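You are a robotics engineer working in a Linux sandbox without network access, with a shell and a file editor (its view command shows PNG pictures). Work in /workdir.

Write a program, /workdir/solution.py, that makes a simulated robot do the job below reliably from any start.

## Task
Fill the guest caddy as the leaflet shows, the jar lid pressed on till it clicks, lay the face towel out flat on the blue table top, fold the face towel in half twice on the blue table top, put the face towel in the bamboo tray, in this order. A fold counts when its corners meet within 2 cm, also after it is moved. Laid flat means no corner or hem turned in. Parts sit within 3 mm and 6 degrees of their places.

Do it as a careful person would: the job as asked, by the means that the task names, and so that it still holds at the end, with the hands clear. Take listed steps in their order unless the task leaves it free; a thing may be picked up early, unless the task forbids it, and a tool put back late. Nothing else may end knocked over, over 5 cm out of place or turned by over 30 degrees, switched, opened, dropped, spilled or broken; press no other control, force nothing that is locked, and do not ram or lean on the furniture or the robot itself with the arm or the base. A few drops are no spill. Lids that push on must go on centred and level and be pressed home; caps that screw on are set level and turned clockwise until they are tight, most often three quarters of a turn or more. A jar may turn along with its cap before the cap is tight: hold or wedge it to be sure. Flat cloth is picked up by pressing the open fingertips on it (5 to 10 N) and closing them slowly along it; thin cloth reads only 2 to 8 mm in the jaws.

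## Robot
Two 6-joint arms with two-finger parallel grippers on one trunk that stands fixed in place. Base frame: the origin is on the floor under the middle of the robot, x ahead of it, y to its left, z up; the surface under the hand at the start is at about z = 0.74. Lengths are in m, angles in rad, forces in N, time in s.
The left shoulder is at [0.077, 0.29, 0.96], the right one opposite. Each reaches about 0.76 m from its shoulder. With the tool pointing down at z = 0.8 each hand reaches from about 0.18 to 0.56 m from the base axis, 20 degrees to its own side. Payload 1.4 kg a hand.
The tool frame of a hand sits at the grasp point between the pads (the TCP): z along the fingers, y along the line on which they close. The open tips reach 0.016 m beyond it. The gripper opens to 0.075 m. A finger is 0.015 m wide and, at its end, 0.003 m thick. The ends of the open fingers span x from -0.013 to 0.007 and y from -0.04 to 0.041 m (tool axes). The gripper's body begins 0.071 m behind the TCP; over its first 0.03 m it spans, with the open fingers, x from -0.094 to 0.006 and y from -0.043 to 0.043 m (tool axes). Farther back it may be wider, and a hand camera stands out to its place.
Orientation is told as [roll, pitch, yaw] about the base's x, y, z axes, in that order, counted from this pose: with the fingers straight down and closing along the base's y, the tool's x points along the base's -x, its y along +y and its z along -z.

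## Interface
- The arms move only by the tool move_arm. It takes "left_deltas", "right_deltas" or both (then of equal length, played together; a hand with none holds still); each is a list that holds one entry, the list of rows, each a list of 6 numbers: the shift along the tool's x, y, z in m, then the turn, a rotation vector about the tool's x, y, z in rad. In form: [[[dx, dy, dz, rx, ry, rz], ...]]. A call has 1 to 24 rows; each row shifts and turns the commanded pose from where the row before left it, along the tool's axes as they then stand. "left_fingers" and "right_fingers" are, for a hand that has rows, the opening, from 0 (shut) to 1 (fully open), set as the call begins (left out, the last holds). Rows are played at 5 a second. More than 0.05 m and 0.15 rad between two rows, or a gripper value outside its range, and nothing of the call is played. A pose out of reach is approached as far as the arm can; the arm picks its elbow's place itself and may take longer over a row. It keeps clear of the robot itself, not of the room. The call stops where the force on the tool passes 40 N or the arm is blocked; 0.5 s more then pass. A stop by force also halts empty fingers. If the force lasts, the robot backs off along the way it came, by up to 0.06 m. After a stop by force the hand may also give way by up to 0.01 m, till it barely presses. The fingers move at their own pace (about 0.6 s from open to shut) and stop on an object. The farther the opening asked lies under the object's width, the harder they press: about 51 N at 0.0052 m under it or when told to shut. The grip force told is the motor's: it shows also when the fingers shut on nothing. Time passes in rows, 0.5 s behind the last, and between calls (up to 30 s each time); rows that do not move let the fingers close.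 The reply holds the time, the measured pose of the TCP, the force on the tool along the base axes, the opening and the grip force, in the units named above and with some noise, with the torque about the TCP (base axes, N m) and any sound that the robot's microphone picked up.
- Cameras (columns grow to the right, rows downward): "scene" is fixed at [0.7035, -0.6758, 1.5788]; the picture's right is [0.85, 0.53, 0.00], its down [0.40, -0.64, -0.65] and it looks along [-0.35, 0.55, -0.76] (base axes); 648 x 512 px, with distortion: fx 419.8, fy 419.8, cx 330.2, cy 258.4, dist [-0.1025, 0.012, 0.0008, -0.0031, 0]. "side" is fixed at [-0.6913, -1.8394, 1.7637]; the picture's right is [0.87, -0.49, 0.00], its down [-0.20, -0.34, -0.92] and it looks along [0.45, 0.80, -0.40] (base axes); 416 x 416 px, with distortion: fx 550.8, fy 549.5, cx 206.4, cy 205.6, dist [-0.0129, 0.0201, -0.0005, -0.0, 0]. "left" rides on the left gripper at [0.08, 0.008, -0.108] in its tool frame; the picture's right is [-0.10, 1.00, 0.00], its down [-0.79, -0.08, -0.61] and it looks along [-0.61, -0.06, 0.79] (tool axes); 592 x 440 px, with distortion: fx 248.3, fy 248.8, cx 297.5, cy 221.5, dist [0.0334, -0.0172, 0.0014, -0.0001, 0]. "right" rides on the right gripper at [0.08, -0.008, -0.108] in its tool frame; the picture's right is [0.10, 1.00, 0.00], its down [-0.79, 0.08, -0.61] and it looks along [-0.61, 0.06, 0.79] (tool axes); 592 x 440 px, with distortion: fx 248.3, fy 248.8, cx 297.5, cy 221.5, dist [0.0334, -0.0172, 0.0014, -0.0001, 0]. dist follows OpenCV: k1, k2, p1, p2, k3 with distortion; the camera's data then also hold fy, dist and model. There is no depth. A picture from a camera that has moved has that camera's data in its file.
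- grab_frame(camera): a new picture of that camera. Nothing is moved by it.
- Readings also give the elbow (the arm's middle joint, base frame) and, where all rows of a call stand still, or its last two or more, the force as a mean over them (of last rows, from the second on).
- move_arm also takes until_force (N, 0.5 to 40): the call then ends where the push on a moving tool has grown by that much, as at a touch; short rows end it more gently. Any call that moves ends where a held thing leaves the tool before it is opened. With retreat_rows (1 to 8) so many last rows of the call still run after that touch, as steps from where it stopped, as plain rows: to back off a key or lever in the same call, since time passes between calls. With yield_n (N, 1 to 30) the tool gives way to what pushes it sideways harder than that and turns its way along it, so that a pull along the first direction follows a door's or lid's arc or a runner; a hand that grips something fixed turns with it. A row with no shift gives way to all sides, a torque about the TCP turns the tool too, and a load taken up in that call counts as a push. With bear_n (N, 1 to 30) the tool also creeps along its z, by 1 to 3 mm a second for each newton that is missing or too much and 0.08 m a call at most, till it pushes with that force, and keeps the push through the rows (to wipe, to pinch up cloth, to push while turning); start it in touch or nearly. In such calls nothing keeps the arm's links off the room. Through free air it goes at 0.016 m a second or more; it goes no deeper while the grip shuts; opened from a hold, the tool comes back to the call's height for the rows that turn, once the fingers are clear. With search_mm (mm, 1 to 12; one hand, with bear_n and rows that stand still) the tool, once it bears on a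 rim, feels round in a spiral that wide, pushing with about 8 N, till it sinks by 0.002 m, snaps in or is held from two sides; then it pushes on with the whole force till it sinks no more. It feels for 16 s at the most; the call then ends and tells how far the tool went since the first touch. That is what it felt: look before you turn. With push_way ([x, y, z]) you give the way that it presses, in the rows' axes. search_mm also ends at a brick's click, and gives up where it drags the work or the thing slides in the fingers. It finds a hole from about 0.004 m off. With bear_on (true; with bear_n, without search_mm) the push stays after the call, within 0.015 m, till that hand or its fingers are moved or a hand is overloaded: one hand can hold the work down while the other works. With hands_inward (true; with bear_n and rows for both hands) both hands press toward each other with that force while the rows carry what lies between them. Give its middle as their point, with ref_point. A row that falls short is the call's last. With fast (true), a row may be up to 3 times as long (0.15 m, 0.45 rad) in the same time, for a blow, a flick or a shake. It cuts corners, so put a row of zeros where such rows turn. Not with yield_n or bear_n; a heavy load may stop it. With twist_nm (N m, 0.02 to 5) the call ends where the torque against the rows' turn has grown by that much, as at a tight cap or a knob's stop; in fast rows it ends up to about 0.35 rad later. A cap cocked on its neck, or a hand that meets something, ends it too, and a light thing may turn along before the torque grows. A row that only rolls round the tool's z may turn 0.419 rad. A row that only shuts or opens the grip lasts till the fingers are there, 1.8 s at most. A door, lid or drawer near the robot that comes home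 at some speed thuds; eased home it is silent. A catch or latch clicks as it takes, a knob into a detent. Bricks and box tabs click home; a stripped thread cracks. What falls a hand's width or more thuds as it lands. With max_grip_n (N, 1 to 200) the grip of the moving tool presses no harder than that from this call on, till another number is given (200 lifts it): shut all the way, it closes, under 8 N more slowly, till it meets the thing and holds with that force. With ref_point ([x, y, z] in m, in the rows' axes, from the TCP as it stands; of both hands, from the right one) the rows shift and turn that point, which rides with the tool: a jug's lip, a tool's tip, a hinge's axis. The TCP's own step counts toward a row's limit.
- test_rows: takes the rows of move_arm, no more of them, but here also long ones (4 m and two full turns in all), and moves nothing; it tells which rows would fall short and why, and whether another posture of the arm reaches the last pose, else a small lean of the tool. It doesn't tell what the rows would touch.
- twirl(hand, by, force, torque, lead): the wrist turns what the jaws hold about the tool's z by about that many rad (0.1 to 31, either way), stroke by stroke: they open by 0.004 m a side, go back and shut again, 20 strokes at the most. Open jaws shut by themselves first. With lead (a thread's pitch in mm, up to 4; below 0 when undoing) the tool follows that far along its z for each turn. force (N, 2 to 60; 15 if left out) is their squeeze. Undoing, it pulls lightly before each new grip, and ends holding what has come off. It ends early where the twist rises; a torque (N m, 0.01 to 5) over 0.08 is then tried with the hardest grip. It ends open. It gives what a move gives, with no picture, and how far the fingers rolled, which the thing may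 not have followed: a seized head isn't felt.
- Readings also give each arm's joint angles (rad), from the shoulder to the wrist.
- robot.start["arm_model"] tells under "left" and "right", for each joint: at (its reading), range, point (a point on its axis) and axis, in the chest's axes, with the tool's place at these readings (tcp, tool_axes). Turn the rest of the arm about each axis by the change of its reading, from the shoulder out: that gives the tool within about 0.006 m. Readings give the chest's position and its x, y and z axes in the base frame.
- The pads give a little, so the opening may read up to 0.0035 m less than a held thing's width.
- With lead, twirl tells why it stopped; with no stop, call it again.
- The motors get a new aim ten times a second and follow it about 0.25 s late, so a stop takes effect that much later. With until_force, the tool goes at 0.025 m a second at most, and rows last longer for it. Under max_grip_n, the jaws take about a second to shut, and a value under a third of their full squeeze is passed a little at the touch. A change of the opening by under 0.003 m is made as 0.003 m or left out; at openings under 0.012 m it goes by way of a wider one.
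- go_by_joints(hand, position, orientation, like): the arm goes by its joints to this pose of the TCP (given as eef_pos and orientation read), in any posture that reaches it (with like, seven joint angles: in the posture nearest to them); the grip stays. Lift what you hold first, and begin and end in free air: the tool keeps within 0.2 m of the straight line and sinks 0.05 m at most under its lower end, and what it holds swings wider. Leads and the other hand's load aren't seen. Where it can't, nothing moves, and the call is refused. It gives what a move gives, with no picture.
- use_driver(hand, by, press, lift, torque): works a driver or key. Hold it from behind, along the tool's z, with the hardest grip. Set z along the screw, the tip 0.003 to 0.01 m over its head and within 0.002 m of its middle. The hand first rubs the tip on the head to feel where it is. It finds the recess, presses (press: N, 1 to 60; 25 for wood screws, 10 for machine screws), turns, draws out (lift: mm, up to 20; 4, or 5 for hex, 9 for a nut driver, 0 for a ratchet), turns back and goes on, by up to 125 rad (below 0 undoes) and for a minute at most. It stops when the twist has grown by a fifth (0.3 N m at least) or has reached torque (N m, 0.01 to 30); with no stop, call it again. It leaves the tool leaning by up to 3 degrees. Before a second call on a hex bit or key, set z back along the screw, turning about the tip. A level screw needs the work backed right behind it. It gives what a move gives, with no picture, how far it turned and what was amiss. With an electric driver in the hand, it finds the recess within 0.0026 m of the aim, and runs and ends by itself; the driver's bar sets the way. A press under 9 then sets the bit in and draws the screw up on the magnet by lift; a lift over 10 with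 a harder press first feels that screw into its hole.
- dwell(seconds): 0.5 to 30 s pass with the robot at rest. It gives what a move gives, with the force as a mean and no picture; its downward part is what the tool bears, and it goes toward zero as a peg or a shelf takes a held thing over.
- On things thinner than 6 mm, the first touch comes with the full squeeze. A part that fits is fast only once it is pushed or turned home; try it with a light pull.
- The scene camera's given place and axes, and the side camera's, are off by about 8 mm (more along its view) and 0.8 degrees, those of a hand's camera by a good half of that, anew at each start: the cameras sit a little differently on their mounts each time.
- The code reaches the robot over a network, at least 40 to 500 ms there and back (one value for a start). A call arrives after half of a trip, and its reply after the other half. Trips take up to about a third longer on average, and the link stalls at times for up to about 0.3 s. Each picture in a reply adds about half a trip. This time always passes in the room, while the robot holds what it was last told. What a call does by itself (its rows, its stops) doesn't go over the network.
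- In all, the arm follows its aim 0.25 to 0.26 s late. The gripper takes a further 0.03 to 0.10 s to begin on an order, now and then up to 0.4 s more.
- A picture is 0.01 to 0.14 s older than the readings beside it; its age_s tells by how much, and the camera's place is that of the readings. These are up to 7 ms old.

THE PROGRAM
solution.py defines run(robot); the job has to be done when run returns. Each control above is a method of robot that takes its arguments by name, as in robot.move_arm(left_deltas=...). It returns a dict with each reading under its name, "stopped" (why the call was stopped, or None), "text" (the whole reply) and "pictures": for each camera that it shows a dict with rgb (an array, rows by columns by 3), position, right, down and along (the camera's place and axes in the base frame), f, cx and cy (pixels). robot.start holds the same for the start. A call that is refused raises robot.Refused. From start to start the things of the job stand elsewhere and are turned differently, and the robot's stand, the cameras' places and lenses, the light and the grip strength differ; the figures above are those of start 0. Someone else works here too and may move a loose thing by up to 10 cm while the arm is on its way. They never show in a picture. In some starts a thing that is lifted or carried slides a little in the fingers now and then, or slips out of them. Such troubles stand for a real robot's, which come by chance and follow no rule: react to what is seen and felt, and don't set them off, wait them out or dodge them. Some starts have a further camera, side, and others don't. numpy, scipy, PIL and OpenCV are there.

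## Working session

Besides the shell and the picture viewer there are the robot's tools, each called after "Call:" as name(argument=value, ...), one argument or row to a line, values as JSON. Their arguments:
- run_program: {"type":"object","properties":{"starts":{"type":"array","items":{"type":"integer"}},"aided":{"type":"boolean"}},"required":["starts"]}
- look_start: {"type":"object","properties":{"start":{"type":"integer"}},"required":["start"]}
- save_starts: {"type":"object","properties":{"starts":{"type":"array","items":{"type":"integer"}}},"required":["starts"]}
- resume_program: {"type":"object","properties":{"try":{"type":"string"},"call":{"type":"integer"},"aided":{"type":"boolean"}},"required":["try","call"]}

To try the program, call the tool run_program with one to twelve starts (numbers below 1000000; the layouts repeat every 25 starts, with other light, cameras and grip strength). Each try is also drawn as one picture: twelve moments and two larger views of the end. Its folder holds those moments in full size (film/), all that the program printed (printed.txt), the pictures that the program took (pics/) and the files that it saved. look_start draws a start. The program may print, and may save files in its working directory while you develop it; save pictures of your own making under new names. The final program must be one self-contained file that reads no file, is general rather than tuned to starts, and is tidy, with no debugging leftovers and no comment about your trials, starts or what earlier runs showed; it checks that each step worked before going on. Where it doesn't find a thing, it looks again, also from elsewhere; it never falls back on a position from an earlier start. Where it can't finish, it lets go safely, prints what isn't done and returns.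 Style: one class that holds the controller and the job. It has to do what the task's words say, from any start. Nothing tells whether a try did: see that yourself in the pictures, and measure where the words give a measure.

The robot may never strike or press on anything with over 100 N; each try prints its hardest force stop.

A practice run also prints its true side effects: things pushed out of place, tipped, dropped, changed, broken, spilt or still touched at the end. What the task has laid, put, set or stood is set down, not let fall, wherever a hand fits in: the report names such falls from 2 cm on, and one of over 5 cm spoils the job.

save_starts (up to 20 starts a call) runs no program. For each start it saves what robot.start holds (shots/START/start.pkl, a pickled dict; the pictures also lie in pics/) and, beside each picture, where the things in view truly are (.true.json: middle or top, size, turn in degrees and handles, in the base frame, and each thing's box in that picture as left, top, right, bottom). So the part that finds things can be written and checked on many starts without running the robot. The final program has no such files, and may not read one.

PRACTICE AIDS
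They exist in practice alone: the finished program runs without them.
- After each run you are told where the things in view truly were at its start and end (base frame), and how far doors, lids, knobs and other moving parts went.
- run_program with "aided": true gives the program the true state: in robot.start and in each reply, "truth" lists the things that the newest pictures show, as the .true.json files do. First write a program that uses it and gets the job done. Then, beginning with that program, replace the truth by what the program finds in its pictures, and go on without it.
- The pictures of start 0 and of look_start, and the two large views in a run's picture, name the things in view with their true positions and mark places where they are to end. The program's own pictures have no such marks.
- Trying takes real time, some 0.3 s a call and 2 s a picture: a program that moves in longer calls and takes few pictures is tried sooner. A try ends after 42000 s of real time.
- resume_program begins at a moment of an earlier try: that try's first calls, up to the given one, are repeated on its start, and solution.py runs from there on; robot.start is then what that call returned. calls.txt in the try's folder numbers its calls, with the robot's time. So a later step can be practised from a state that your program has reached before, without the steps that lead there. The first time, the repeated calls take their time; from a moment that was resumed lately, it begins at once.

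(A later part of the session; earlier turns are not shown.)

```bash
cd /workdir; cat dev/xw.py; echo ------; cat dev/x20.py; echo ------; cat dev/x22.py; echo ------; cat dev/x23.py; echo -----; cat dev/build.sh; cat dev/spy.py
```

```text
import os, re, functools, zlib
def im(v): return (np.asarray(v) * 1000).round().astype(int).tolist()
def jaws(J): return mm([J.reading[h + '_opening'] for h in HANDS])
def tw(J):
    J.robot.grab_frame(camera='scene'); t = J.robot.thing('face towel')
    return None if t is None else np.array(t['own_corners'])
def rel(J, tag):
    c = tw(J)
    if c is None: return log(tag, 'no truth')
    d = norm(c[:, None, :2] - c[:, :2])
    log(tag, im(c), 'open', J.robot.thing('face towel')['lies_open'], 'near', im(np.sort(d, 1)[:, 1]), 'wide', im(d.max()), jaws(J), [im(J.tip(h)) for h in HANDS if J.tip(h)[2] < .795])
    return c
STEP = ['', 0]
def stage(name, tag):
    f = getattr(GuestCaddyJob, name)
    def g(J, *a, **k):
        STEP[:] = tag, 0
        if tag == 'lay': log('LAY', {h: (im(o.take.tip[:2]), o.take.attitude[:2].round(2).tolist(), o.put.attitude[:2].round(2).tolist()) for h, o in a[0].items()})
        else: log('STEP', tag, a[2:] if tag == 'tug' else '')
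        try: return f(J, *a, **k)
        except Trouble as e: log('TROUBLE', tag, e); raise
        finally: rel(J, tag + '.end')
    setattr(GuestCaddyJob, name, g)
for n, t in dict(lay='lay', tug='tug', fold_once='f1', fold_again='f2', put_in_tray='tray', put_cloth_down='down').items(): stage(n, t)
def after(name, tags):
    f = getattr(GuestCaddyJob, name)
    def g(J, *a, **k):
        r = f(J, *a, **k); STEP[1] += 1
        if STEP[0] in tags and inspect.stack()[1].function != 'let_slip': rel(J, '%s.%s%d' % (STEP[0], name[0], STEP[1]))
        return r
    setattr(GuestCaddyJob, name, g)
after('pinch', ('lay', 'f1', 'tug')); after('scoop', ('f2', 'tray')); after('carry', ('f2', 'tray'))
def _seen(J, cl, *a):
    q = quadrangle(cl); rel(J, 'look')
    return f"neat {[n for n in range(3) if neat_corners(cl, n) is not None]} seen {cl.seen.mean():.2f} area {cl.area:.4f} " + (f"{im(q.corners)} sides {im(q.sides)} missing {im(q.missing)} misfit {im(q.misfit)}" if q else '') + f" hems {[round(float(h.doubt), 1) for h in hems(cl)[:3]]}"
spy('see_towel', _seen)
def _logged(f):
    def g(v, c, *a, **k):
        r = f(v, c, *a, **k); log('near', v.hand, im(r), im(r - c.xy)); return r
    return g
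near_corner = _logged(near_corner); square_corner = _logged(square_corner)
LIMIT = [14]
_see = GuestCaddyJob.see_towel
def see_towel(J, *a):
    LIMIT[0] -= 1
    if LIMIT[0] < 0: raise SystemError('limit')
    return _see(J, *a)
GuestCaddyJob.see_towel = see_towel
def start_number(robot):
    m = re.search(r'start(\d+)', os.getcwd()); log('cwd', os.getcwd())
    return int(m.group(1)) if m else zlib.crc32(repr(robot.start['left_joint angles']).encode() + repr(robot.start['right_eef_pos']).encode())
def vary(name, **k):
    log('VARIANT', name, k); setattr(GuestCaddyJob, name, functools.partialmethod(getattr(GuestCaddyJob, name), **k))
def towel_job(robot):
    J = GuestCaddyJob(robot)
    J.find(['caddy', 'tray'], HANDS)
    for n in SEATS:
        t = true_of(J, n)
        if t: J.things[n] = Record(p=t[0], axes=yawed(t[1]))
    return J
------
def main(robot):
    J = GuestCaddyJob(robot)
    J.do_job(); rel(J, 'END'); log('PARTS', [n + in_seat(J, n)[1:] for n in SEATS])
run = tapped(main)
------
SPOIL = {126: 'f1', 131: 'f2', 140: 'tray'}
VETO = []
_neat = neat_corners
def neat_corners(*a):
    if VETO and VETO[0] == STEP[0] and inspect.stack()[1].function == 'do_towel':
        log('VETO', VETO.pop()); return None
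    return _neat(*a)
spy('side_spot', lambda J, r, h, ends, away: f'{h} inset {im(abs((ends[0].xy - r.tip[:2]) @ turned_left(away)))} twist {wrap(r.attitude[0] - heading(away) + SIDE[h] * np.pi / 2):.2f} pitch {r.attitude[1]}')
def main(robot):
    n = start_number(robot); LIMIT[0] = 18
    if n in SPOIL:
        VETO.append(SPOIL[n]); J = towel_job(robot)
    else:
        J = GuestCaddyJob(robot)
        J.look_around()
        for name in SEATS:
            try: J.seat_part(name)
            except Trouble as e: log('FAILED', name, e)
    try: J.do_towel()
    finally: rel(J, 'END'); log('PARTS', [n + in_seat(J, n)[1:] for n in SEATS])
    J.park(*HANDS)
run = tapped(main)
------
# lab: repeated scoops
import json
T_END = 760
def own(J, o): return tw(J)[o]
def low_pose(spot, inward, o, x, z=0.0):
    p, axes = pose_of(spot)
    return p + at(x * inward, z) + max(o, 0.004) / 2 * np.sign(spot.attitude[2]) * axes[:, 1], axes
def scoop2(J, spot, inward, layers, P, R, pics):
    hand, thickness = 'right', LAYER * layers
    J.sight({hand: spot}, partial(square_corner, z=TABLE + thickness / 2 + 0.002), OPENING)
    o, s, F = P['o'], P['s'], P['F']; m = o * np.cos(spot.attitude[2]) - s
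    R['seen'] = im(spot.corners[0].xy); R['pitch'] = spot.attitude[1]; R['low'] = []
    def tell():
        p, ax = J.pose(hand); w = J.reading[hand + '_opening']; t = p + ax @ (TIP + [0, -np.sign(spot.attitude[2]) * w / 2, 0])
        R['low'].append(im([(t - spot.tip)[:2] @ inward, t[2] - TABLE, w]))
        if pics: J.robot.grab_frame(camera=hand); R.setdefault('pics', []).append(_T[1])
    J.press_on({hand: low_pose(spot, inward, o, -s)}, o, F, thickness + 0.004); tell()
    zs = 0.8 * thickness - 0.002
    if P['mode'] == 'A': stages = [(0.0, m + P['d'], zs, 5)]
    if P['mode'] == 'Q': stages = [(0.0, m + P['d'], zs, 2)]
    if P['mode'] == 'B': stages = [(o, P['in'], 0.0, 4), (0.0, P['in'] + (m + s) / 2 + P['d'], zs, 3)]
    if P['mode'] == 'C': stages = [(k * o, m + P['d'] - k * (m + s + P['d']), 0.0, 3) for k in (0.7, 0.42)] + [(0.0, m + P['d'], zs, 3)]
    for w, x, z, rows in stages:
        q = reach(J.true_arm(hand), *low_pose(spot, inward, w, x, z))[0]
        way = q + J.give(hand, q, -F * UP) - J.aims[hand]
        stop = J.play({hand: J.aims[hand] + np.outer(np.r_[np.arange(1, rows + 1) / rows, [1.0] * (w == 0) * max(0, 4 - rows)], way)}, {hand: w}, max_grip_n=50.0); tell()
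    R['jaws'] = [jaws(J)[1]]
    return J.tip(hand)[:2] - spot.corners[0].xy
def pick(rng, *v): return v[rng.integers(len(v))]
def draw(rng, layers):
    P = dict(mode=pick(rng, 'A', 'Q', 'B', 'B', 'C', 'C'), s=0.007, F=pick(rng, 4.0, 7.0), d=pick(rng, 0.002, 0.01))
    P['in'] = pick(rng, 0.006, 0.014, 0.022) if P['mode'] == 'B' else 0
    if layers == 2: P.update(o=pick(rng, 0.028, 0.036, 0.046), roll=pick(rng, 0.25, 0.33, 0.45), far=pick(rng, 0.03, 0.045, 0.06))
    else: P.update(o=pick(rng, 0.044, 0.052, 0.062), roll=pick(rng, 0.45, 0.6, 0.75), far=pick(rng, 0.04, 0.055), d=pick(rng, -0.012, 0.0))
    return P
def frame(c):
    BL, BR, TR, TL = c[:, :2]; left = unit(BL + TL - BR - TR); return left, -turned_left(left)
def f2_trial(J, o, P, pics, real=False):
    hand = 'right'; c = own(J, o); left, ahead = frame(c); R = dict(kind='f2', call=_T[1], P=P, c=[im(c)], left=left.tolist())
    try:
        try: spot = J.edge_spot(c[[0, 3], :2].mean(0), -left, -ahead, P['far'], -P['roll'], P['o'])
        except Trouble: P['roll'] = 0.3; spot = J.edge_spot(c[[0, 3], :2].mean(0), -left, -ahead, P['far'], -P['roll'], P['o'])
        beside = (scoop2(J, spot, -left, 2, P, R, pics) @ ahead + 0.001) * ahead
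        R['c'].append(im(own(J, o)))
        goal, start = Record(xy=c[1:3, :2].mean(0), inward=unit(left - ahead)), J.tip(hand)
        def arc(shares):
            end = at(goal.xy + beside + 0.007 * left, TABLE + 0.02)
            return [start + share * (end - start) + 0.095 * np.sin(np.pi * share) * UP for share in shares]
        def leaning(roll): return {hand: np.array([*spot.attitude[:2], roll])}
        put_roll = next((roll for roll in np.arange(0.85, 0.35, -0.1) if J.room(hand, tip_at(arc([1.0])[0], tool_axes(*leaning(roll)[hand])), 0.024, 0.0, J.solids()) > 0.003), 0.35)
        def note(): R['c'].append(im(own(J, o))); R['jaws'].append(jaws(J)[1])
        if R['jaws'][0] > 3.0:
            J.carry({hand: arc(np.linspace(0.05, 0.25, 5))}, leaning(spot.attitude[2] / 3), 0.015); note()
            if R['jaws'][-1] > 2.9:
                J.carry({hand: arc(np.linspace(0.3, 0.5, 5))}, leaning(0.25), 0.015)
                goal.xy = square_corner(J.look(hand), goal, CLOTH + 0.003); R['half'] = _T[1]
                J.carry({hand: arc(np.linspace(0.55, 1.0, 10))}, leaning(put_roll), 0.012); note()
                if real:
                    J.let_slip({hand: -0.028 * left}, 0.024); note(); return
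                J.carry({hand: arc(np.linspace(0.9, 0.3, 7))}, leaning(0.0), 0.022)
            back = c[[0, 3], :2].mean(0) + beside - 0.008 * left
            J.carry({hand: [at(back - 0.03 * left, TABLE + 0.04), at(back, TABLE + 0.014)]}, leaning(spot.attitude[2]), 0.015)
        J.let_slip({hand: (0.028 if R['jaws'][0] > 3.0 else 0.036) * left}, 0.024)
    finally: log('TRIAL', json.dumps(R))
def tray_trial(J, o, P, pics, left):
    hand = 'right'; c = own(J, o); ahead = -turned_left(left); R = dict(kind='tray', call=_T[1], P=P, c=[im(c)], left=left.tolist())
    try:
        try: spot = J.edge_spot(c[:, :2].mean(0), left, -ahead, P['far'], P['roll'], P['o'])
        except Trouble: P['roll'] = 0.45; spot = J.edge_spot(c[:, :2].mean(0), left, -ahead, P['far'], P['roll'], P['o'])
        beside = (scoop2(J, spot, left, 4, P, R, pics) @ ahead) * ahead; tip = J.tip(hand)
        R['c'].append(im(own(J, o)))
        back = R['seen'] * np.array(0.001) + beside + 0.012 * left
        if R['jaws'][0] > 7.0:
            J.carry({hand: [tip + at(0.02 * left, 0.06), tip + at(0.05 * left, 0.1)]}, {hand: spot.attitude * [1, 1, 0.7]}, 0.015)
            R['c'].append(im(own(J, o))); R['jaws'].append(jaws(J)[1])
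            J.carry({hand: [at(back + 0.035 * left, TABLE + 0.05), at(back, TABLE + 0.018)]}, {hand: spot.attitude}, 0.015)
        else:
            J.carry({hand: [at((back + tip[:2]) / 2, TABLE + 0.02), at(back, TABLE + 0.016)]}, {hand: spot.attitude}, 0.015)
        J.let_slip({hand: -0.026 * left})
    finally: log('TRIAL', json.dumps(R))
_pinch = GuestCaddyJob.pinch
def pinch(J, spots, finder=near_corner, *a):
    _pinch(J, spots, finder, *a)
    if STEP[0] == 'f1':
        for h in HANDS: J.look(h); log('RIDGE', h, [im(c.xy) for c in spots[h].corners], im(spots[h].tip))
GuestCaddyJob.pinch = pinch
def main(robot):
    n = start_number(robot); LIMIT[0] = 100; rng = np.random.default_rng(n); J = towel_job(robot)
    trays = n in (226, 231, 215, 190); square = J.towel_place(); points = square + [0.04, 0.0]; count = 0; folded = False
    while _T[0] < T_END - 60:
        try:
            cloth = J.see_towel(points); points, flat = cloth.points[::20], neat_corners(cloth, 0)
            if flat is None:
                points = square = J.towel_place(); f, folded = folded, False
                (J.shake_open if f else J.spread_out)(cloth, square); continue
            c = tw(J); k = np.argsort(np.arctan2(*(c - c.mean(0))[:, 1::-1].T)); o = np.roll(k, -np.argmin(c[k, :2] @ [1, -1])); J.hems_tried = []
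            points = J.fold_once(flat, square); J.see_towel(points, CLOTH + 0.003); STEP[0] = ''
            def good():
                c = own(J, o); return max(norm((c[0] - c[3])[:2]), norm((c[1] - c[2])[:2])) < 0.025 and norm((c[0] - c[1])[:2]) > 0.275 and J.robot.thing('face towel')['lies_open'] > 0.46
            while good() and _T[0] < T_END and not trays:
                f2_trial(J, o, draw(rng, 2), count < 5); count += 1
            if good() and trays:
                left = frame(own(J, o))[0]
                f2_trial(J, o, dict(mode='A', s=0.006, F=7.0, d=0.004, o=0.036, roll=0.33, far=0.05), False, True); folded = True
                def wide(): c = own(J, o)[:, :2]; return norm(c[:, None] - c).max()
                if wide() < 0.04: J.see_towel(own(J, o)[:, :2].mean(0) + 0.15 * np.array([[0, 0], [-1, 0], [-1, 1], [0, 1]]), CLOTH + 0.008)
                while wide() < 0.04 and _T[0] < T_END:
                    tray_trial(J, o, draw(rng, 4), count < 5, left); count += 1
        except Trouble as e:
            log('TROUBLE', e); J.put_cloth_down(square)
    rel(J, 'END')
run = tapped(main)
-----
#!/bin/bash
# usage: build.sh [experiment files...]; with none: the clean solution
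cd /workdir
if [ $# -eq 0 ]; then cat src/*.py > solution.py; else cat src/*.py dev/harness.py "$@" > solution.py; fi
python -m py_compile solution.py && wc -l solution.py

TRUE_NAME = dict(dish='soap dish', soap='guest soap', jar='balm jar', lid='jar lid', bottle='lotion bottle', mug='tooth mug', caddy='guest caddy', tray='bamboo tray')
def mm(v): return np.round(np.asarray(v) * 1000, 1).tolist()
def true_of(J, name):
    t = next((t for t in J.robot.truth or [] if t['name'] == TRUE_NAME[name] and 'centre' in t), None)
    return t and (np.array([*t['centre'][:2], t['foot_top_z'][0]]), np.radians(t['yaw'] + 90), t['tilt'])
def versus(J, name):
    t, th = true_of(J, name), J.things.get(name)
    if not t or not th: return f'{name} none'
    per = SHAPES[name].period
    return f"{name} {mm(th.p - t[0])}" + (' %.1fdeg' % np.degrees(wrap(heading(th.axes[:, 0]) - t[1], min(per, np.pi))) if per else '')
def in_seat(J, name):
    t, c = true_of(J, name), true_of(J, 'caddy')
    if not t or not c: return 'no truth'
    return f"T {mm((t[0] - c[0]) @ yawed(c[1]) - [0, SEATS[name][0], SEATS[name][1]])} yaw {np.degrees(wrap(t[1] - c[1], np.pi)):.0f} tilt {t[2]}"
def spy(name, say):
    if not hasattr(GuestCaddyJob, name): return
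    f = getattr(GuestCaddyJob, name)
    def g(self, *a, **k):
        try: r = f(self, *a, **k)
        except Trouble as e:
            if not getattr(e, 'told', 0): log('TROUBLE in', name, e); e.told = 1
            raise
        try: s = say(self, r, *a, **k)
        except Exception as e: s = 'spy error %r' % e
        if s is not None: log(name, s)
        return r
    setattr(GuestCaddyJob, name, g)
def short(r): return r and {k: np.round(v, 3).tolist() for k, v in vars(r).items() if isinstance(v, (float, int, np.floating))}
FIT = [None]
_fc = fit_closely
def fit_closely(*a, **k):
    FIT[:] = _fc(*a, **k), FIT[0]; return FIT[0]
SETTLE = [0, 0]
_settle = GuestCaddyJob.settle
def settle(J, h, pose, *a, **k):
    SETTLE[:] = _T[1], mm(J.pose(h)[0] - pose[0]); return _settle(J, h, pose, *a, **k)
GuestCaddyJob.settle = settle
def fitted(): return f'share {FIT[0].share:.2f} n {FIT[0].count}'
spy('find', lambda J, r, names, *a, **k: [versus(J, n) for n in J.things] + [J.table_front])
spy('see_part', lambda J, r, views, n, *a: f'{n} ' + ('%.2f z%.3f' % (J.things[n].score, J.things[n].p[2]) + ' LYING' * int(lies(n, J.things[n])) if r else 'NOT FOUND'))
spy('fit_part', lambda J, r, v, n, *a: f'{versus(J, n)} {fitted()} tilt {np.degrees(tilt_of(J.things[n].axes)):.0f} {v.landmarks}')
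spy('plan_hold', lambda J, r, n, *a, **k: f'{n} {r and (HOLDS[n].grips + HOLDS[n].righting).index(r.grip)} {short(r)}' if inspect.stack()[2].function == 'approach' else None)
spy('see_held', lambda J, r, v, n: f'{n} ' + ' '.join(f"{'*' * int(norm(v.tcp + v.tool @ J.held[n].p - f.p) < 1e-6)}{f.share:.2f}/{f.count} {np.round(np.r_[f.twist[:3] @ v.tool, f.twist[3:] @ v.tool][[1, 3, 5]] * 1000).astype(int).tolist()}" for f in FIT[1::-1]) + f' {v.landmarks} E {mm((v.tcp + v.tool @ J.held[n].p - J.seat(n).p) @ J.seat(n).axes)} {in_seat(J, n)}')
spy('settle', lambda J, r, h, pose, *a, **k: f'tries {_T[1] - SETTLE[0]} err {mm(J.pose(h)[0] - pose[0])} from {SETTLE[1]} ' + ''.join(in_seat(J, n) for n in J.held) if len(J.seated) < 6 and 'dish' in J.things else None)
spy('grip', lambda J, r, o, *a, **k: [(J.reading[h + '_opening'], J.reading[h + '_finger_force']) for h in o] if len(J.seated) < 6 else None)
spy('go', lambda J, r, h, *p, **k: f"press {k['press']} err {mm(J.pose(h)[0] - p[-1][0])} F {J.force(h)} " + ''.join(in_seat(J, n) for n in J.held) if k.get('press') else None)
spy('goes_home', lambda J, r, n, *a: f'{n} {r}')
spy('set_down', lambda J, r, n, *a: f'{versus(J, n)}')
spy('make_room', lambda J, r, n, *a: f'{n} {r}')
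spy('move', lambda J, r, paths, *a, **k: ('carry ' + str([np.round(p * 1000).astype(int).tolist() for p, _ in paths['left']])) if J.held and inspect.stack()[2].function == 'travel' and len(paths['left']) > 1 else None)
for _n in ('travel', 'pick', 'approach', 'stand_up', 'insert', 'free_hand'): spy(_n, lambda J, r, *a, **k: None)
spy('check_seated', lambda J, r, n: f'DONE {n} {in_seat(J, n)} est {mm((J.things[n].p - J.seat(n).p) @ J.seat(n).axes)} {versus(J, "caddy")}')
_free = GuestCaddyJob.free_hand
def free_hand(J):
    if J.held or getattr(J, 'last_free', None) == len(J.seated):
        J.robot.grab_frame(camera='scene'); log('SCENE', [(t['name'].split()[-1], mm(t['centre']), t['tilt']) for t in J.robot.truth or [] if t['name'] in TRUE_NAME.values() and 'centre' in t])
    J.last_free = len(J.seated)
    return _free(J)
GuestCaddyJob.free_hand = free_hand
STATES = {}
_look = GuestCaddyJob.look
def look(self, hand):
    STATES[_T[1] + 1] = pickle.dumps({k: v for k, v in vars(self).items() if k not in ('robot', 'arms') and k != 'reading'} | {'reading': {k: v for k, v in self.reading.items() if k not in ('pictures', 'text')}})
    pickle.dump(STATES, open('states.pkl', 'wb'))
    return _look(self, hand)
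GuestCaddyJob.look = look
```

```bash
cd /workdir; cat dev/t_half3.py; echo -----; cat dev/t_half.py; echo ----; cat dev/t_dry.py; echo ----; cat dev/ed.py; cat src/55_move.py
```

```text
from lib import *
def notch(cloth,corners,i,win):
    sides=unit(np.array([corners[i-1],corners[(i+1)%4]])-corners[i])
    local=(cloth.points-corners[i])@np.linalg.inv(sides); local=local[(np.abs(local)<win).all(1)]
    local=local-local.min(0)
    return local.sum(1).min()
def defect(cloth,corners,i,win):
    p=cloth.points[norm(cloth.points-corners[i])<win]; h=cv2.convexHull((p*1e3).astype(np.float32))
    return max(cv2.pointPolygonTest(h,tuple(x*1e3),True) for x in p)
out=[]
for R in pickle.load(open('/tmp/half.pkl','rb')):
    if R['kind']!=sys.argv[1]: continue
    q=quadrangle(R['cl']); t=R['t']
    if q is None: continue
    d=norm(t[:,None,:2]-t[:,:2]); w=np.sort(d,1)[:,1].max()*1e3 if R['kind']=='f1' else d.max()*1e3
    if w>70: continue
    c=q.corners; u=unit(c[0]-c[1]); a=-turned_left(u); i=np.argsort(t[:,:2]@u); t=t[i]; Rr=t[:2][np.argsort(t[:2,2])]; Ll=t[2:][np.argsort(t[2:,2])]
    f=lambda v:'%3d,%3d'%(v[:2]@a*1e3,v[:2]@u*1e3)
    I=(3,2) if R['kind']=='f1' else (2,) if R['kind']=='f2' else (1,)
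    s='L %s R %s'%(f(Ll[1]-Ll[0]),f(Rr[1]-Rr[0])) if R['kind']=='f1' else ' '.join(f(x-t[np.argmin(t[:,2])]) for x in t[np.argsort(t[:,2])][1:])+' sides %s miss %s fit %d'%(np.round(q.sides*1e3).astype(int),np.round(q.missing*1e3).astype(int),q.misfit*1e3)
    out.append('%2d %s@%d %s '%(w,R['r'],R['call'],s)+' | '.join(' '.join('%4.1f'%(notch(R['cl'],c,i,win)*1e3) for i in I) for win in (.03,.045))+' | '+' '.join('%4.1f'%defect(R['cl'],c,i,.05) for i in I))
print('\n'.join(sorted(out)))
-----
# outline of the once-folded towel against the truth
from lib import *
import re,ast
rows=[]
for d in sorted(sum((glob.glob('/workdir/runs/%s_start*'%r) for r in sys.argv[1:]),[])):
    r=d.split('/')[-1]; L=open(d+'/log.txt').read().split('\n'); D=None
    for i,l in enumerate(L):
        m=re.match(r'\[(\d+) \d+\] (f1|f2|tray)\.end (\[\[.*?\]\]) open (\S+)',l)
        if not m: continue
        nx=next((x for x in L[i:] if '] see_towel' in x),None)
        if not nx or not .2<float(m[4])<.56: continue
        D=D or run_log(r); S=states(r); a,b=int(m[1]),int(nx[1:].split()[0]); views=[]
        for k in sorted(S):
            if a<k<=b:
                J=job_at(D,S,k); n=k
                while n+1<=b and n+1 not in S and D['calls'][n][1].get('camera')==D['calls'][k-1][1].get('camera'): n+=1
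                h=D['calls'][k-1][1]['camera']; J.robot.r=min((D['calls'][j-1][2] for j in range(k,n+1)),key=lambda rr:glare(make_view(rr['pictures'][h]))); views.append(J.look(h))
        t=np.array(towel_truth(J.robot.r)['own_corners'])
        z=CLOTH+dict(f1=.003,f2=.008,tray=.012)[m[2]]; cl=cloth_outline(views,z)
        if cl is None: continue
        im,px=top(views,cl.middle,.2 if m[2]=='f1' else .11,z,1000 if m[2]=='f1' else 2000)
        rows.append(dict(r=r.replace('_start','_'),call=b,kind=m[2],t=t,cl=cl,im=im,n=len(views),px=px(t)))
pickle.dump(rows,open('/tmp/half.pkl','wb'))
----
from t_flip import *
import traceback
def dry(J):
    "perfect kinematic tracking; notes leans and gaps"
    J.reading=dict(J.reading); J.notes=[]; J.gap=1; J.rows_n=0
    def play(aims,fingers=None,**o):
        for i in range(len(next(iter(aims.values())))):
            for h,a in aims.items(): J.aims[h]=np.array(a[i])
            J.gap=min(J.gap,arms_gap(J.arms,J.aims,.03)); J.rows_n+=1
        for h in aims:
            q=J.aims[h]; p,ax=forward(J.arms[h],q)[:2]
            J.reading[h+'_eef_pos']=p; J.reading[h+'_orientation']=Rotation.from_matrix(ax@DOWN).as_euler('xyz')
            full=np.array(J.reading[h+'_joint angles'],float); full[J.arms[h].used]=q; J.reading[h+'_joint angles']=full
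        for h,w in (fingers or {}).items(): J.reading[h+'_opening']=max(w,.004)
    J.play=play; J.holds_cloth=lambda *a:True; J.look=lambda h:Record(landmarks=['tray','caddy']); J.give=lambda h,q,f:np.zeros(6)
    al=J.aloft
    def aloft(h,tips,atts):
        r=al(h,tips,atts); lean=max(norm(rotvec(a@tool_axes(*t).T)) for (p,a),t in zip(r,atts))
        bad=sum(not J.reaches(h,p,opening=.01) for p in r)
        if lean>.05 or bad: J.notes.append('%s%d:%.1f%s'%(h[0],J.step,lean,'!%d'%bad if bad else ''))
        J.step+=1; return r
    J.aloft=aloft
    lp=J.let_slip
    def ls(o,*a): J.notes.append("[%s]"%" ".join("%.2f"%J.attitude(h)[2] for h in o)); return lp(o,*a)
    J.let_slip=ls
    sp=J.spot
    def spot(h,*a,**k):
        r=sp(h,*a,**k); J.notes.append('%s p%s'%(h[0],r and r.attitude[1])); return r
    J.spot=spot
import lib
LAG[:]=0
square_corner=lambda v,c,z=0:c.xy
GuestCaddyJob.scoop.__globals__['square_corner']=square_corner
if __name__=='__main__':
  for s in [int(a) for a in sys.argv[1:]] or [1,2,3,5,7,12,14,17,18,19,21,22]:
    J=full_job(s); dry(J); sq=J.towel_place(); pts=sq; print(s,'front %.3f'%J.table_front,'near',sq[0],sq[1])
    for f in (J.fold_once,J.fold_again,J.put_in_tray):
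        J.notes=[];J.step=0;J.gap=1;J.rows_n=0;t0=time.time()
        try: pts=f(pts,sq); pts=np.roll(pts,-np.argmin(pts@[1,-1]),0)
        except Trouble as e: J.notes.append('TROUBLE %s'%e)
        print('   ',f.__name__[:9],' '.join(J.notes),'gap %.3f rows %d cpu %.1f'%(J.gap,J.rows_n,time.time()-t0))
        if 'TROUBLE' in ''.join(J.notes): break
        J.park('left','right')
----
def edit(p,*pairs):
    p='/workdir/'+p; s=open(p).read()
    for pr in pairs:
        if len(pr)==2:
            assert s.count(pr[0])>=1,(p,pr[0]); s=s.replace(*pr)
        else:
            a=s.index(pr[0]); b=s.index(pr[1],a+1) if pr[1] else len(s); s=s[:a]+pr[2]+s[b:]
    open(p,'w').write(s)

    # ------------------------------------------------------------------------ moving

    def play(self, aims, fingers=None, **options):
        """Takes the hands' aims through lists of joint angles, one row each; tells of a stop."""
        aims = {hand: np.array([self.aims[hand], *angles]) for hand, angles in aims.items()}
        while True:
            rows = {hand: self.rows(hand, angles) for hand, angles in aims.items()}
            long = np.any([(norm(r[:, :3]) > 0.048) | (norm(r[:, 3:]) > 0.145)
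                           for r in rows.values()], 0)
            if not long.any():
                break
            i = np.flatnonzero(long)
            aims = {hand: np.insert(q, i + 1, (q[i] + q[i + 1]) / 2, 0) for hand, q in aims.items()}
        for hand, opening in (fingers or {}).items():
            options[hand + "_fingers"] = float(np.clip(opening / OPENING, 0.0, 1.0))
        for first in range(0, len(long), 24):
            for hand in aims:
                options[hand + "_deltas"] = [rows[hand][first:first + 24].tolist()]
            self.reading = self.robot.move_arm(**options)
            self.heard.append(self.reading.get("heard", ""))
            stop = self.reading["stopped"] or next(
                (key for key in self.reading if "out of reach" in key), None)
            for hand in aims:
                self.aims[hand] = aims[hand][:first + 25][-1]
                if stop or "bear_n" in options:
                    self.aims[hand] = self.angles(hand)
                    self.adrift.add(hand)
            if stop:
                break
        return stop

    def rows(self, hand, angles):
        poses = [forward(self.arms[hand], q)[:2] for q in angles]
        return np.array([[*(p2 - p1) @ axes1, *rotvec(axes1.T @ axes2)]
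                         for (p1, axes1), (p2, axes2) in zip(poses, poses[1:])])

    def force(self, hand):
        return np.array(self.reading.get(hand + "_mean force", self.reading[hand + "_wrist_force"]))

    def route(self, hand, poses, counts):
        """Joint angles along even arcs round the shoulder through true poses, in so many steps."""
        arm, angles = self.true_arm(hand), [self.angles(hand)]
        for (p, axes), count in zip(poses, counts):
            begin, (end, miss) = angles[-1], reach(arm, p, axes, 0.02)
            if miss > 0.004:
                raise Trouble(f"the {hand} hand cannot reach {np.round(p, 3)}")
            here, there = (forward(arm, q)[0] - arm.points[0] for q in (begin, end))
            swing = wrap(heading(there) - heading(here))
            for share in np.arange(1, count + 1) / count:
                q = begin + share * (end - begin)
                offset = yawed(share * swing) @ (here + share * (there @ yawed(swing) - here))
                angles.append(inverse(arm, arm.points[0] + offset, forward(arm, q)[1], q, 0.02)[0])
        return np.array(angles)

    def routes(self, paths, step):
        """Routes of equal length for hands that move together."""
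        counts = []
        for hand, poses in paths.items():
            stops = [self.pose(hand), *poses]
            counts.append([max(1.0, norm(p2 - p1) / step, norm(rotvec(axes2 @ axes1.T)) / 0.12)
                           for (p1, axes1), (p2, axes2) in zip(stops, stops[1:])])
        counts = np.ceil(np.max(counts, 0) - 1e-3).astype(int)
        return {hand: self.route(hand, poses, counts) for hand, poses in paths.items()}

    def lead(self, hand, angles):
        """How far the aim has to be ahead of the joints, for their friction, at each of the angles.
        It begins with how far it is ahead now."""
        most = self.lag[hand]
        leads = [np.clip(self.aims[hand] - self.sag[hand] - angles[0], -most, most)]
        for step in np.diff(angles, axis=0):
            leads.append(np.clip(leads[-1] + 4 * step, -most, most))
        return np.array(leads)

    def move(self, paths, step=0.035, press=0.0, rest=0, **options):
        """Moves hands through their lists of true poses.

        With press they then push down with that force; rest adds rows that stand still.
        """
        routes, leads, aims = self.routes(paths, step), {}, {}
        for hand, angles in routes.items():
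            leads[hand] = self.lead(hand, angles)
            aims[hand] = list(angles + self.sag[hand] + leads[hand])[1:]
            if press:
                push = self.give(hand, angles[-1], -press * UP)
                aims[hand] += [aims[hand][-1] + push * share for share in (0.34, 0.67, 1.0)]
            aims[hand] += aims[hand][-1:] * rest
        stop = self.play(aims, **options)
        if not stop and not press and "bear_n" not in options:
            for hand, angles in routes.items():
                self.learn_joints(hand, angles, leads[hand][-1])
        return stop

    def learn_joints(self, hand, angles, lead):
        """Learns from where a free move has ended how the joints sag and lag; or, after a stop,
        where the robot's aim lies."""
        short = angles[-1] - self.angles(hand)
        if hand in self.adrift:
            self.aims[hand] = self.aims[hand] - short
            self.adrift.remove(hand)
            return
        sliding = (np.abs(lead) > 0.95 * self.lag[hand]) & (np.abs(angles[-1] - angles[0]) > 0.01)
        short = np.clip(short, -0.01, 0.01) * sliding
        self.sag[hand] = self.sag[hand] + 0.2 * short
        self.lag[hand] = np.clip(self.lag[hand] + 0.1 * short * np.sign(lead), 0.5 * LAG, 1.6 * LAG)

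    def give(self, hand, q, force):
        """How far the aim has to lie beyond the joints for the tool to push with a force."""
        tcp, _, *joints = forward(self.arms[hand], q)
        return force @ jacobian(tcp, *joints)[3:] / STIFFNESS

    def settle(self, hand, pose, within=0.001, tries=3):
        """Nudges a free hand till its readings put it at the pose."""
        for _ in range(tries):
            p, axes = self.pose(hand)
            if norm((pose[0] - p) * [1, 1, 0.5]) < within and norm(rotvec(pose[1] @ axes.T)) < 0.02:
                break
            q = self.angles(hand)
            wanted = inverse(self.true_arm(hand), *pose, q)[0]
            before, after = self.lead(hand, [q, wanted])
            change = wanted - q + 0.7 * (after - before)
            self.play({hand: [self.aims[hand] + share * change for share in (0.7, 1.0, 1.0)]})

    def go(self, hand, *poses, opening=None, **options):
        fingers = None if opening is None else {hand: opening}
        return self.move({hand: poses}, fingers=fingers, **options)

    def grip(self, openings, rows=3, **options):
        """Opens or shuts fingers while the hands stand still."""
        return self.play({hand: [self.aims[hand]] * rows for hand in openings}, openings, **options)
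```

```bash
cd /workdir/dev; ls -la /tmp/half.pkl; time python t_half.py 052 053 054 2>&1 | tail -3; python t_half3.py f1
```

```text
-rw-r--r-- 1 agent agent 52813528 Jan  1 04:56 /tmp/half.pkl
 4 054_181@374 L   2,  0 R   4,  0  6.7  5.1 |  8.1  5.4 |  0.4  0.6
 5 053_129@426 L   4,  4 R   2,  2  3.3  3.7 |  4.2  4.5 |  0.7  0.2
 5 053_142@736 L   4,  3 R   5,  1  5.0  8.0 |  5.3  9.2 |  0.8  0.6
 6 054_201@435 L   4,  2 R   6,  2  4.3  5.8 |  6.1  7.4 |  1.0  0.6
 6 054_226@406 L   6,  0 R   3, -2  5.3  8.4 |  6.4  9.2 |  0.7  1.2
 7 052_100@364 L   6, -1 R   2,  0  5.2  5.6 |  7.1  7.1 |  1.2  0.7
 7 053_145@205 L   7,  0 R  -1,  0  4.0  6.9 |  5.0  8.5 |  0.5  0.7
 7 054_201@116 L   3,  3 R   5,  5  4.8 10.7 |  5.4 12.0 |  1.5  0.6
 7 054_215@305 L   4,  0 R   6,  4  5.4  9.3 |  6.2 10.3 |  0.4  0.6
 7 054_231@130 L   2, -5 R   6, -3  3.3  5.3 |  3.3  6.1 |  1.2  0.6
 8 053_140@441 L   7, -3 R   4,  0  7.5  5.2 |  9.6  5.2 |  0.3  0.2
 8 054_206@114 L   5,  4 R   6,  5  4.6 11.2 |  6.3 12.3 |  0.7  0.2
 9 053_130@263 L   8,  4 R   4,  5  3.6  8.8 |  4.5  9.6 |  0.4  0.6
 9 053_133@229 L   2,  4 R   7,  5  4.8 11.2 |  6.4 12.7 |  0.7  0.5
 9 053_133@405 L   8,  4 R   3,  1  6.2  6.2 |  6.7  7.6 |  0.8  0.7
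 9 053_143@354 L   5,  0 R   9,  2  5.1  8.1 |  5.9  9.6 |  0.7  0.7
 9 054_115@255 L   5,  5 R   4,  8  4.7  2.2 |  5.5  2.2 |  0.2  1.0
 9 054_151@255 L   8,  0 R   2,  1  7.3  4.5 |  9.3  5.5 |  0.7  0.8
 9 054_176@231 L   5,  3 R   1,  9  7.2  9.5 |  8.4 10.7 |  0.5  0.8
 9 054_181@124 L   5,  4 R   7,  6  3.9 12.3 |  5.5 13.4 |  0.8  0.4
 9 054_201@274 L   5,  0 R   8,  0  6.6  6.1 |  7.4  7.6 |  0.5  0.7
10 052_122@264 L  -6,  8 R   4,  7  6.5 10.6 |  6.5 12.0 |  1.0  0.5
10 054_176@101 L   8,  6 R  -1,  5  5.5  8.5 |  5.9 10.0 |  1.4  0.5
10 054_226@106 L   2,  4 R   4,  9  6.3 10.0 |  8.7 11.2 |  0.8  0.7
11 054_156@344 L  10, -2 R   7, -4  3.0  4.9 |  4.2  6.2 |  1.1  0.3
12 053_129@219 L  -7, 10 R   4,  7  7.6  8.9 |  7.6  9.6 |  0.4  1.0
12 054_206@356 L   6,  7 R  10,  7  4.8 12.5 |  6.1 13.3 |  0.7  1.2
13 052_101@282 L  11,  0 R  12,  4  5.4  6.6 |  6.7  8.7 |  0.8  0.9
13 053_145@350 L   5,-10 R  -8,-11 12.0  7.1 | 13.2  7.8 |  0.7  0.7
13 054_190@382 L  11, -7 R   6, -3  4.5  5.0 |  4.5  5.1 |  2.3  0.7
14 054_115@102 L  -8, 11 R   7,  7  8.2 11.6 |  8.2 13.1 |  0.8  1.3
15 053_126@398 L   8,-11 R -11,-10 13.1 11.5 | 13.8 11.7 |  0.7  1.8
15 053_145@527 L   6,  1 R  15,  1  4.1  7.3 |  4.1  8.8 |  0.7  0.5
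15 054_215@155 L   0,  4 R  14,  5  3.8 10.7 |  4.6 13.0 |  0.4  0.4
17 054_190@242 L -10, 12 R  12, 12  9.1 12.5 |  9.8 12.5 |  1.8  3.6
19 054_156@187 L   6,  7 R -17, -9  6.4 12.3 |  8.5 14.0 |  0.4  3.3
24 054_190@71 L  -9, 12 R  18, 15 10.1 18.4 | 10.9 19.4 |  1.0  3.0
25 054_151@157 L   5,  9 R -23, -9  3.9 11.4 |  5.6 15.2 |  1.0  5.0
25 054_181@259 L  18,-18 R  -5,-17 18.9  9.4 | 20.7  9.6 |  7.2  0.3
27 053_140@101 L   0, 11 R  23, 12  8.3 14.0 |  9.3 17.5 |  0.2  4.3
33 053_132@250 L -29, 14 R   1, 11 20.7  7.3 | 20.7  7.3 |  8.4  1.0
40 053_140@209 L  11,-19 R -34,-20 18.2 13.6 | 18.2 23.8 |  4.9  8.6
41 053_126@134 L  38,  1 R -41,  1 14.7  5.5 | 16.3  6.3 |  0.5  0.7
42 053_126@255 L  38,-18 R  18,-15 23.2  9.0 | 23.2 10.3 |  6.0  0.4
46 053_131@163 L -45,  9 R -26, 10 16.6 12.3 | 17.1 14.8 |  3.5  0.6
46 053_131@316 L -44, 10 R -25, 12 14.2  8.0 | 15.8  8.3 |  2.4  0.4
47 054_156@93 L   7, 46 R   2,-20 18.6  6.1 | 18.6  9.1 |  4.3  1.5
49 053_142@464 L -48, 10 R   2,-15 14.2 13.8 | 18.0 13.8 |  4.0  2.7
50 053_130@407 L   9,-26 R  35,-35 15.5 11.9 | 16.2 13.7 |  3.6  1.0
real	0m30.731s
user	0m29.097s
sys	0m2.638s
```

```bash
cd /workdir/dev; python t_half3.py f2; echo; python t_half3.py tray; cat t_f3.py | head -30
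```

```text
16 052_100@383   1,  0   2, -1  -5, 12 sides [146 146 154 146] miss [4 2 2 4] fit 3  2.8 |  4.3 |  1.5
20 052_101@301  12,  5   2, -8  -7,  9 sides [149 153 154 144] miss [3 9 7 8] fit 7  9.9 |  9.9 |  1.9
20 053_143@373   9,  3   6,  1   6, 19 sides [145 145 154 149] miss [5 3 4 7] fit 5  5.5 |  6.1 |  0.7
25 052_122@281   5,  8 -12, -5   1, 16 sides [145 144 157 151] miss [ 5  1 11  4] fit 7 16.9 | 18.2 |  0.9
35 053_142@481   4,-12  17,-11 -13,  5 sides [147 148 153 139] miss [ 2  7  4 11] fit 8  5.0 |  5.4 |  0.6
36 053_132@285   1, 11 -22, -7   5, 14 sides [149 151 155 157] miss [ 3  2 11  4] fit 9 18.4 | 18.5 |  2.9
65 053_130@445  38,-36  65, -1  57, -7 sides [153 150 155 167] miss [ 2  6 14  9] fit 14 27.4 | 28.2 |  7.8

11 053_143@396  -6, -9  -6, -9   4, -8 sides [156 159 168 136] miss [ 6  4  8 11] fit 8  9.1 |  9.1 |  2.0
13 052_101@322   2, 13  -8,  7   3,  8 sides [144 165 148 158] miss [ 1  6 13 17] fit 11  9.7 |  9.7 |  0.6
24 052_122@306  -2, -8 -13,  6   5, -7 sides [153 172 156 150] miss [ 8 12  4 11] fit 8 15.7 | 17.5 |  1.1
31 053_132@317   2,  8 -17, -4   9, 12 sides [147 148 152 156] miss [ 4  4 12  3] fit 9  6.4 |  6.4 |  0.5
35 053_132@335   3,  6 -17, -7  11, 12 sides [147 147 153 156] miss [ 3  5 13  4] fit 10  7.2 |  7.2 |  1.1
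36 053_142@499   3,-16  18,-17 -17, -8 sides [147 146 146 138] miss [ 2  8  1 11] fit 7 10.3 | 10.6 |  0.9
37 053_132@301   4,  9 -19, -6  10, 15 sides [147 147 155 156] miss [ 3  4 13  4] fit 10  6.0 |  6.0 |  0.7
62 053_130@463  40,-33  54,-21  61,-10 sides [152 148 142 164] miss [4 5 9 8] fit 7  4.9 |  6.7 |  0.8
63 053_130@481 -41, 34   8, -3  19, 18 sides [149 137 144 159] miss [4 3 9 8] fit 6  4.5 |  5.3 |  0.5
# fold 1: lengths of the two halves at the pinch and after laying
import re,glob,ast,sys,numpy as np
N=np.linalg.norm
for d in sorted(sum((glob.glob('/workdir/runs/%s_start*'%r) for r in sys.argv[1:]),[])):
    s=d.split('/')[-1].replace('start','')[1:]; o=None; out=''; c=None; wait=False
    for l in open(d+'/log.txt'):
        m=re.match(r'\[(\d+) \d+\] (\S+) (\[\[.*?\]\]) open (\S+) .*wide (\d+) \[(.*?)\] (.*)',l)
        if 'STEP f1' in l:
            k=np.argsort(np.arctan2(*(c-c.mean(0))[:,1::-1].T)); o=np.roll(k,-np.argmin(c[k,:2]@[1,-1])); c0=c[o]; out=''
        if 'see_towel' in l and wait:
            wait=False; q=re.search(r'(\[\[.*?\]\]) sides',l)
            if q:
                q=np.array(ast.literal_eval(q[1]),float); u=q[0]-q[1]; u/=N(u); a=np.array([u[1],-u[0]]); BL,BR,TR,TL=[(p[:2]-q[0])@a for p in e]
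                out+=' | end L b%3d t%3d R b%3d t%3d  z%s yaw %.2f y %3d %3d %s'%(BL,TL,BR,TR,''.join('%3d'%(z-743) for z in e[[0,3,1,2],2]),np.arctan2(a[1],a[0]),(e[3]-e[0])[:2]@u,(e[2]-e[1])[:2]@u,re.search(r'neat (\[.*?\])',l)[1])
            print(out); out=''
        if not m: continue
        c=np.array(ast.literal_eval(m[3]),float)
        if m[2]=='f1.p1':
            tips=np.array(ast.literal_eval(m[7]),float); p=c[o]; a=(c0[2:].sum(0)-c0[:2].sum(0))[:2]; a/=N(a)
            if len(tips)<2: continue
            out='%s@%s z%s  L n%3d f%3d R n%3d f%3d'%(s,m[1],''.join('%3d'%(z-743) for z in c0[[0,3,1,2],2]),(tips[0]-p[0])[:2]@a,(p[3]-tips[0])[:2]@a,(tips[1]-p[1])[:2]@a,(p[2]-tips[1])[:2]@a)
            out+=' drawn %2d %2d %2d %2d j%s yaw %5.2f'%((p[0]-c0[0])[:2]@a,(c0[3]-p[3])[:2]@a,(p[1]-c0[1])[:2]@a,(c0[2]-p[2])[:2]@a,m[6].replace(' ',''),np.arctan2(a[1],a[0]))
        if m[2]=='f1.end' and out: e=c[o]; wait=True
```

```bash
cd /workdir/dev; python t_f3.py 054 2>&1 | cut -c1-200 | head -70; diff -r src_054 ../src; diff src_054/70_towel.py <(cat ../runs/054_start151/solution.py 2>/dev/null | head -0) | head -0; grep -n "0.001 \* SIDE" -r . ../runs/05[34]_start151/*.py 2>/dev/null | cut -c1-200
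```

```text
54_115@89 z  0  0  3  0  L n121 f105 R n128 f126 drawn 24 40 18 20 j4.0,4.5 yaw -0.02 | end L b148 t139 R b128 t136  z  2  6  0  3 yaw 0.33 y  11   7 [1]
54_115@242 z  0  0  0 15  L n133 f122 R n126 f122 drawn 17 25 14 20 j3.7,4.5 yaw -0.16 | end L b131 t137 R b131 t135  z  0  5  1 20 yaw 0.28 y   5   8 [1]
54_151@144 z  3  0  3  0  L n128 f128 R n108 f121 drawn 18 18 37 25 j3.6,3.9 yaw -0.09 | end L b135 t140 R b122 t146  z  0  5  2  0 yaw 0.00 y   9   9 [1]
54_151@243 z  0  0 13  0  L n126 f124 R n123 f118 drawn 16 18 15 35 j3.6,3.1 yaw -0.02 | end L b134 t143 R b141 t143  z  0  4  0  6 yaw 0.02 y   0   1 [1]
54_156@78 z  0  0  3  0  L n127 f127 R n131 f122 drawn 16 20 14 22 j3.7,3.1 yaw  0.07 | end L b188 t209 R b309 t320  z 57 54  0  0 yaw -0.18 y  14  18 []
54_156@174 z 10  0  0  0  L n124 f122 R n116 f122 drawn 17 28 31 23 j3.4,4.1 yaw  0.00 | end L b133 t139 R b118 t135  z  0  5  1  0 yaw 0.30 y   7   9 [1]
54_156@331 z  9  0  2  0  L n125 f125 R n127 f125 drawn 19 18 23 20 j3.7,3.2 yaw -0.01 | end L b131 t142 R b130 t137  z  0  7  0  5 yaw 0.31 y  -2  -4 [1]
54_176@88 z  4  0-16 11  L n125 f128 R n130 f117 drawn 21 20 13 16 j3.6,3.6 yaw -0.20 | end L b134 t143 R b136 t135  z  0  6  0 17 yaw -0.01 y   6   5 [1]
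54_176@219 z 11  0  7 15  L n119 f125 R n126 f117 drawn 23 25 18 20 j3.9,3.6 yaw -0.01 | end L b131 t137 R b134 t135  z  0  4  0 20 yaw -0.01 y   3   9 [1]
54_181@111 z  0  0  9  0  L n127 f126 R n126 f126 drawn 19 21 14 19 j3.9,3.9 yaw  0.00 | end L b140 t146 R b133 t140  z  0  5  0  0 yaw 0.32 y   4   6 [1]
54_181@246 z  7  2 12 18  L n123 f123 R n114 f125 drawn 20 22 32 12 j3.6,3.6 yaw -0.14 | end L b123 t141 R b145 t140  z  0  7  0  3 yaw 0.30 y -18 -17 [1]
54_181@361 z  0  0  7  0  L n132 f122 R n125 f128 drawn 17 24 17 20 j3.9,3.9 yaw -0.00 | end L b142 t144 R b137 t142  z  0  6  0  5 yaw 0.30 y   0   0 [1]
54_190@58 z  8  0  7  0  L n125 f107 R n123 f126 drawn 17 37 17  1 j4.0,3.8 yaw  0.13 | end L b142 t133 R b125 t144  z  0  5  0  0 yaw 0.32 y  12  15 [1]
54_190@229 z 10  0  0  0  L n125 f121 R n124 f126 drawn 19 22 16 24 j4.2,3.9 yaw  0.08 | end L b141 t130 R b131 t144  z  0  6  4  7 yaw 0.33 y  12  12 [1]
54_190@369 z  4  6  0  1  L n130 f125 R n121 f127 drawn 15 20 21 25 j4.6,4.7 yaw  0.33 | end L b128 t140 R b132 t138  z  1 12  0  8 yaw 0.29 y  -7  -3 [1]
54_201@103 z  0  0-12  0  L n125 f128 R n132 f119 drawn 23 20 19 10 j3.6,3.0 yaw -0.15 | end L b130 t134 R b141 t146  z  0  6  0  2 yaw -0.02 y   3   5 [1]
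54_201@262 z 10  0  7  0  L n119 f127 R n123 f126 drawn 20 23 22 21 j3.6,3.6 yaw -0.01 | end L b137 t143 R b130 t139  z  0  5  0  5 yaw 0.02 y   0   0 [1]
54_201@423 z  5  0  0  0  L n126 f129 R n126 f128 drawn 18 19 18 20 j3.6,3.6 yaw  0.06 | end L b143 t147 R b132 t138  z  0  6  0  4 yaw 0.03 y   2   2 [1]
54_206@101 z  0  0  0  0  L n125 f126 R n126 f121 drawn 16 22 22 25 j3.8,4.4 yaw  0.07 | end L b132 t138 R b133 t139  z  0  5  0  0 yaw 0.26 y   4   5 [1]
54_206@343 z 10  2  2  0  L n125 f130 R n115 f122 drawn 16 21 30 19 j3.5,4.2 yaw -0.02 | end L b128 t135 R b123 t133  z  0  8  0  1 yaw 0.26 y   7   7 [1]
54_215@142 z  3  0  2  0  L n130 f120 R n124 f123 drawn 17 23 19 28 j4.0,4.0 yaw  0.04 | end L b140 t140 R b124 t139  z  3  9  0  0 yaw 0.28 y   4   5 [1]
54_215@292 z  0  0  9  0  L n130 f124 R n122 f125 drawn 18 20 20 26 j4.0,4.3 yaw -0.07 | end L b132 t136 R b130 t136  z  0  6  0  4 yaw 0.33 y   0   4 [1]
54_226@93 z 10  0  9 11  L n122 f126 R n128 f122 drawn 22 20 16 19 j3.6,3.9 yaw -0.12 | end L b133 t136 R b141 t145  z  0  5  0 18 yaw -0.06 y   4   9 [1]
54_226@393 z  6  0 -9  0  L n124 f126 R n127 f125 drawn 20 22 19 21 j4.2,3.9 yaw -0.16 | end L b137 t143 R b135 t139  z  0  6  0  6 yaw 0.07 y   0  -2 [1]
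54_231@117 z  0 10  7  0  L n129 f121 R n121 f127 drawn 20 21 23 21 j3.9,3.9 yaw  0.00 | end L b138 t141 R b128 t134  z  0 15  0  5 yaw 0.31 y  -5  -3 [1]
diff -r src_054/35_cloth.py ../src/35_cloth.py
66c66
<         yellow, shown = plan_map([view], [np.clip(-view.blue / 0.9, 0, 1) * near], z)
---
>         yellow, shown = plan_map([view], [np.clip(-view.blue - view.red, 0, 1) * near], z)
./src_054/70_towel.py:359:        middle = (ends[0].xy + ends[1].xy) / 2 + (0.001 + 0.001 * SIDE[hand]) * away
../runs/054_start151/solution.py:2231:        middle = (ends[0].xy + ends[1].xy) / 2 + (0.001 + 0.001 * SIDE[hand]) * away
```

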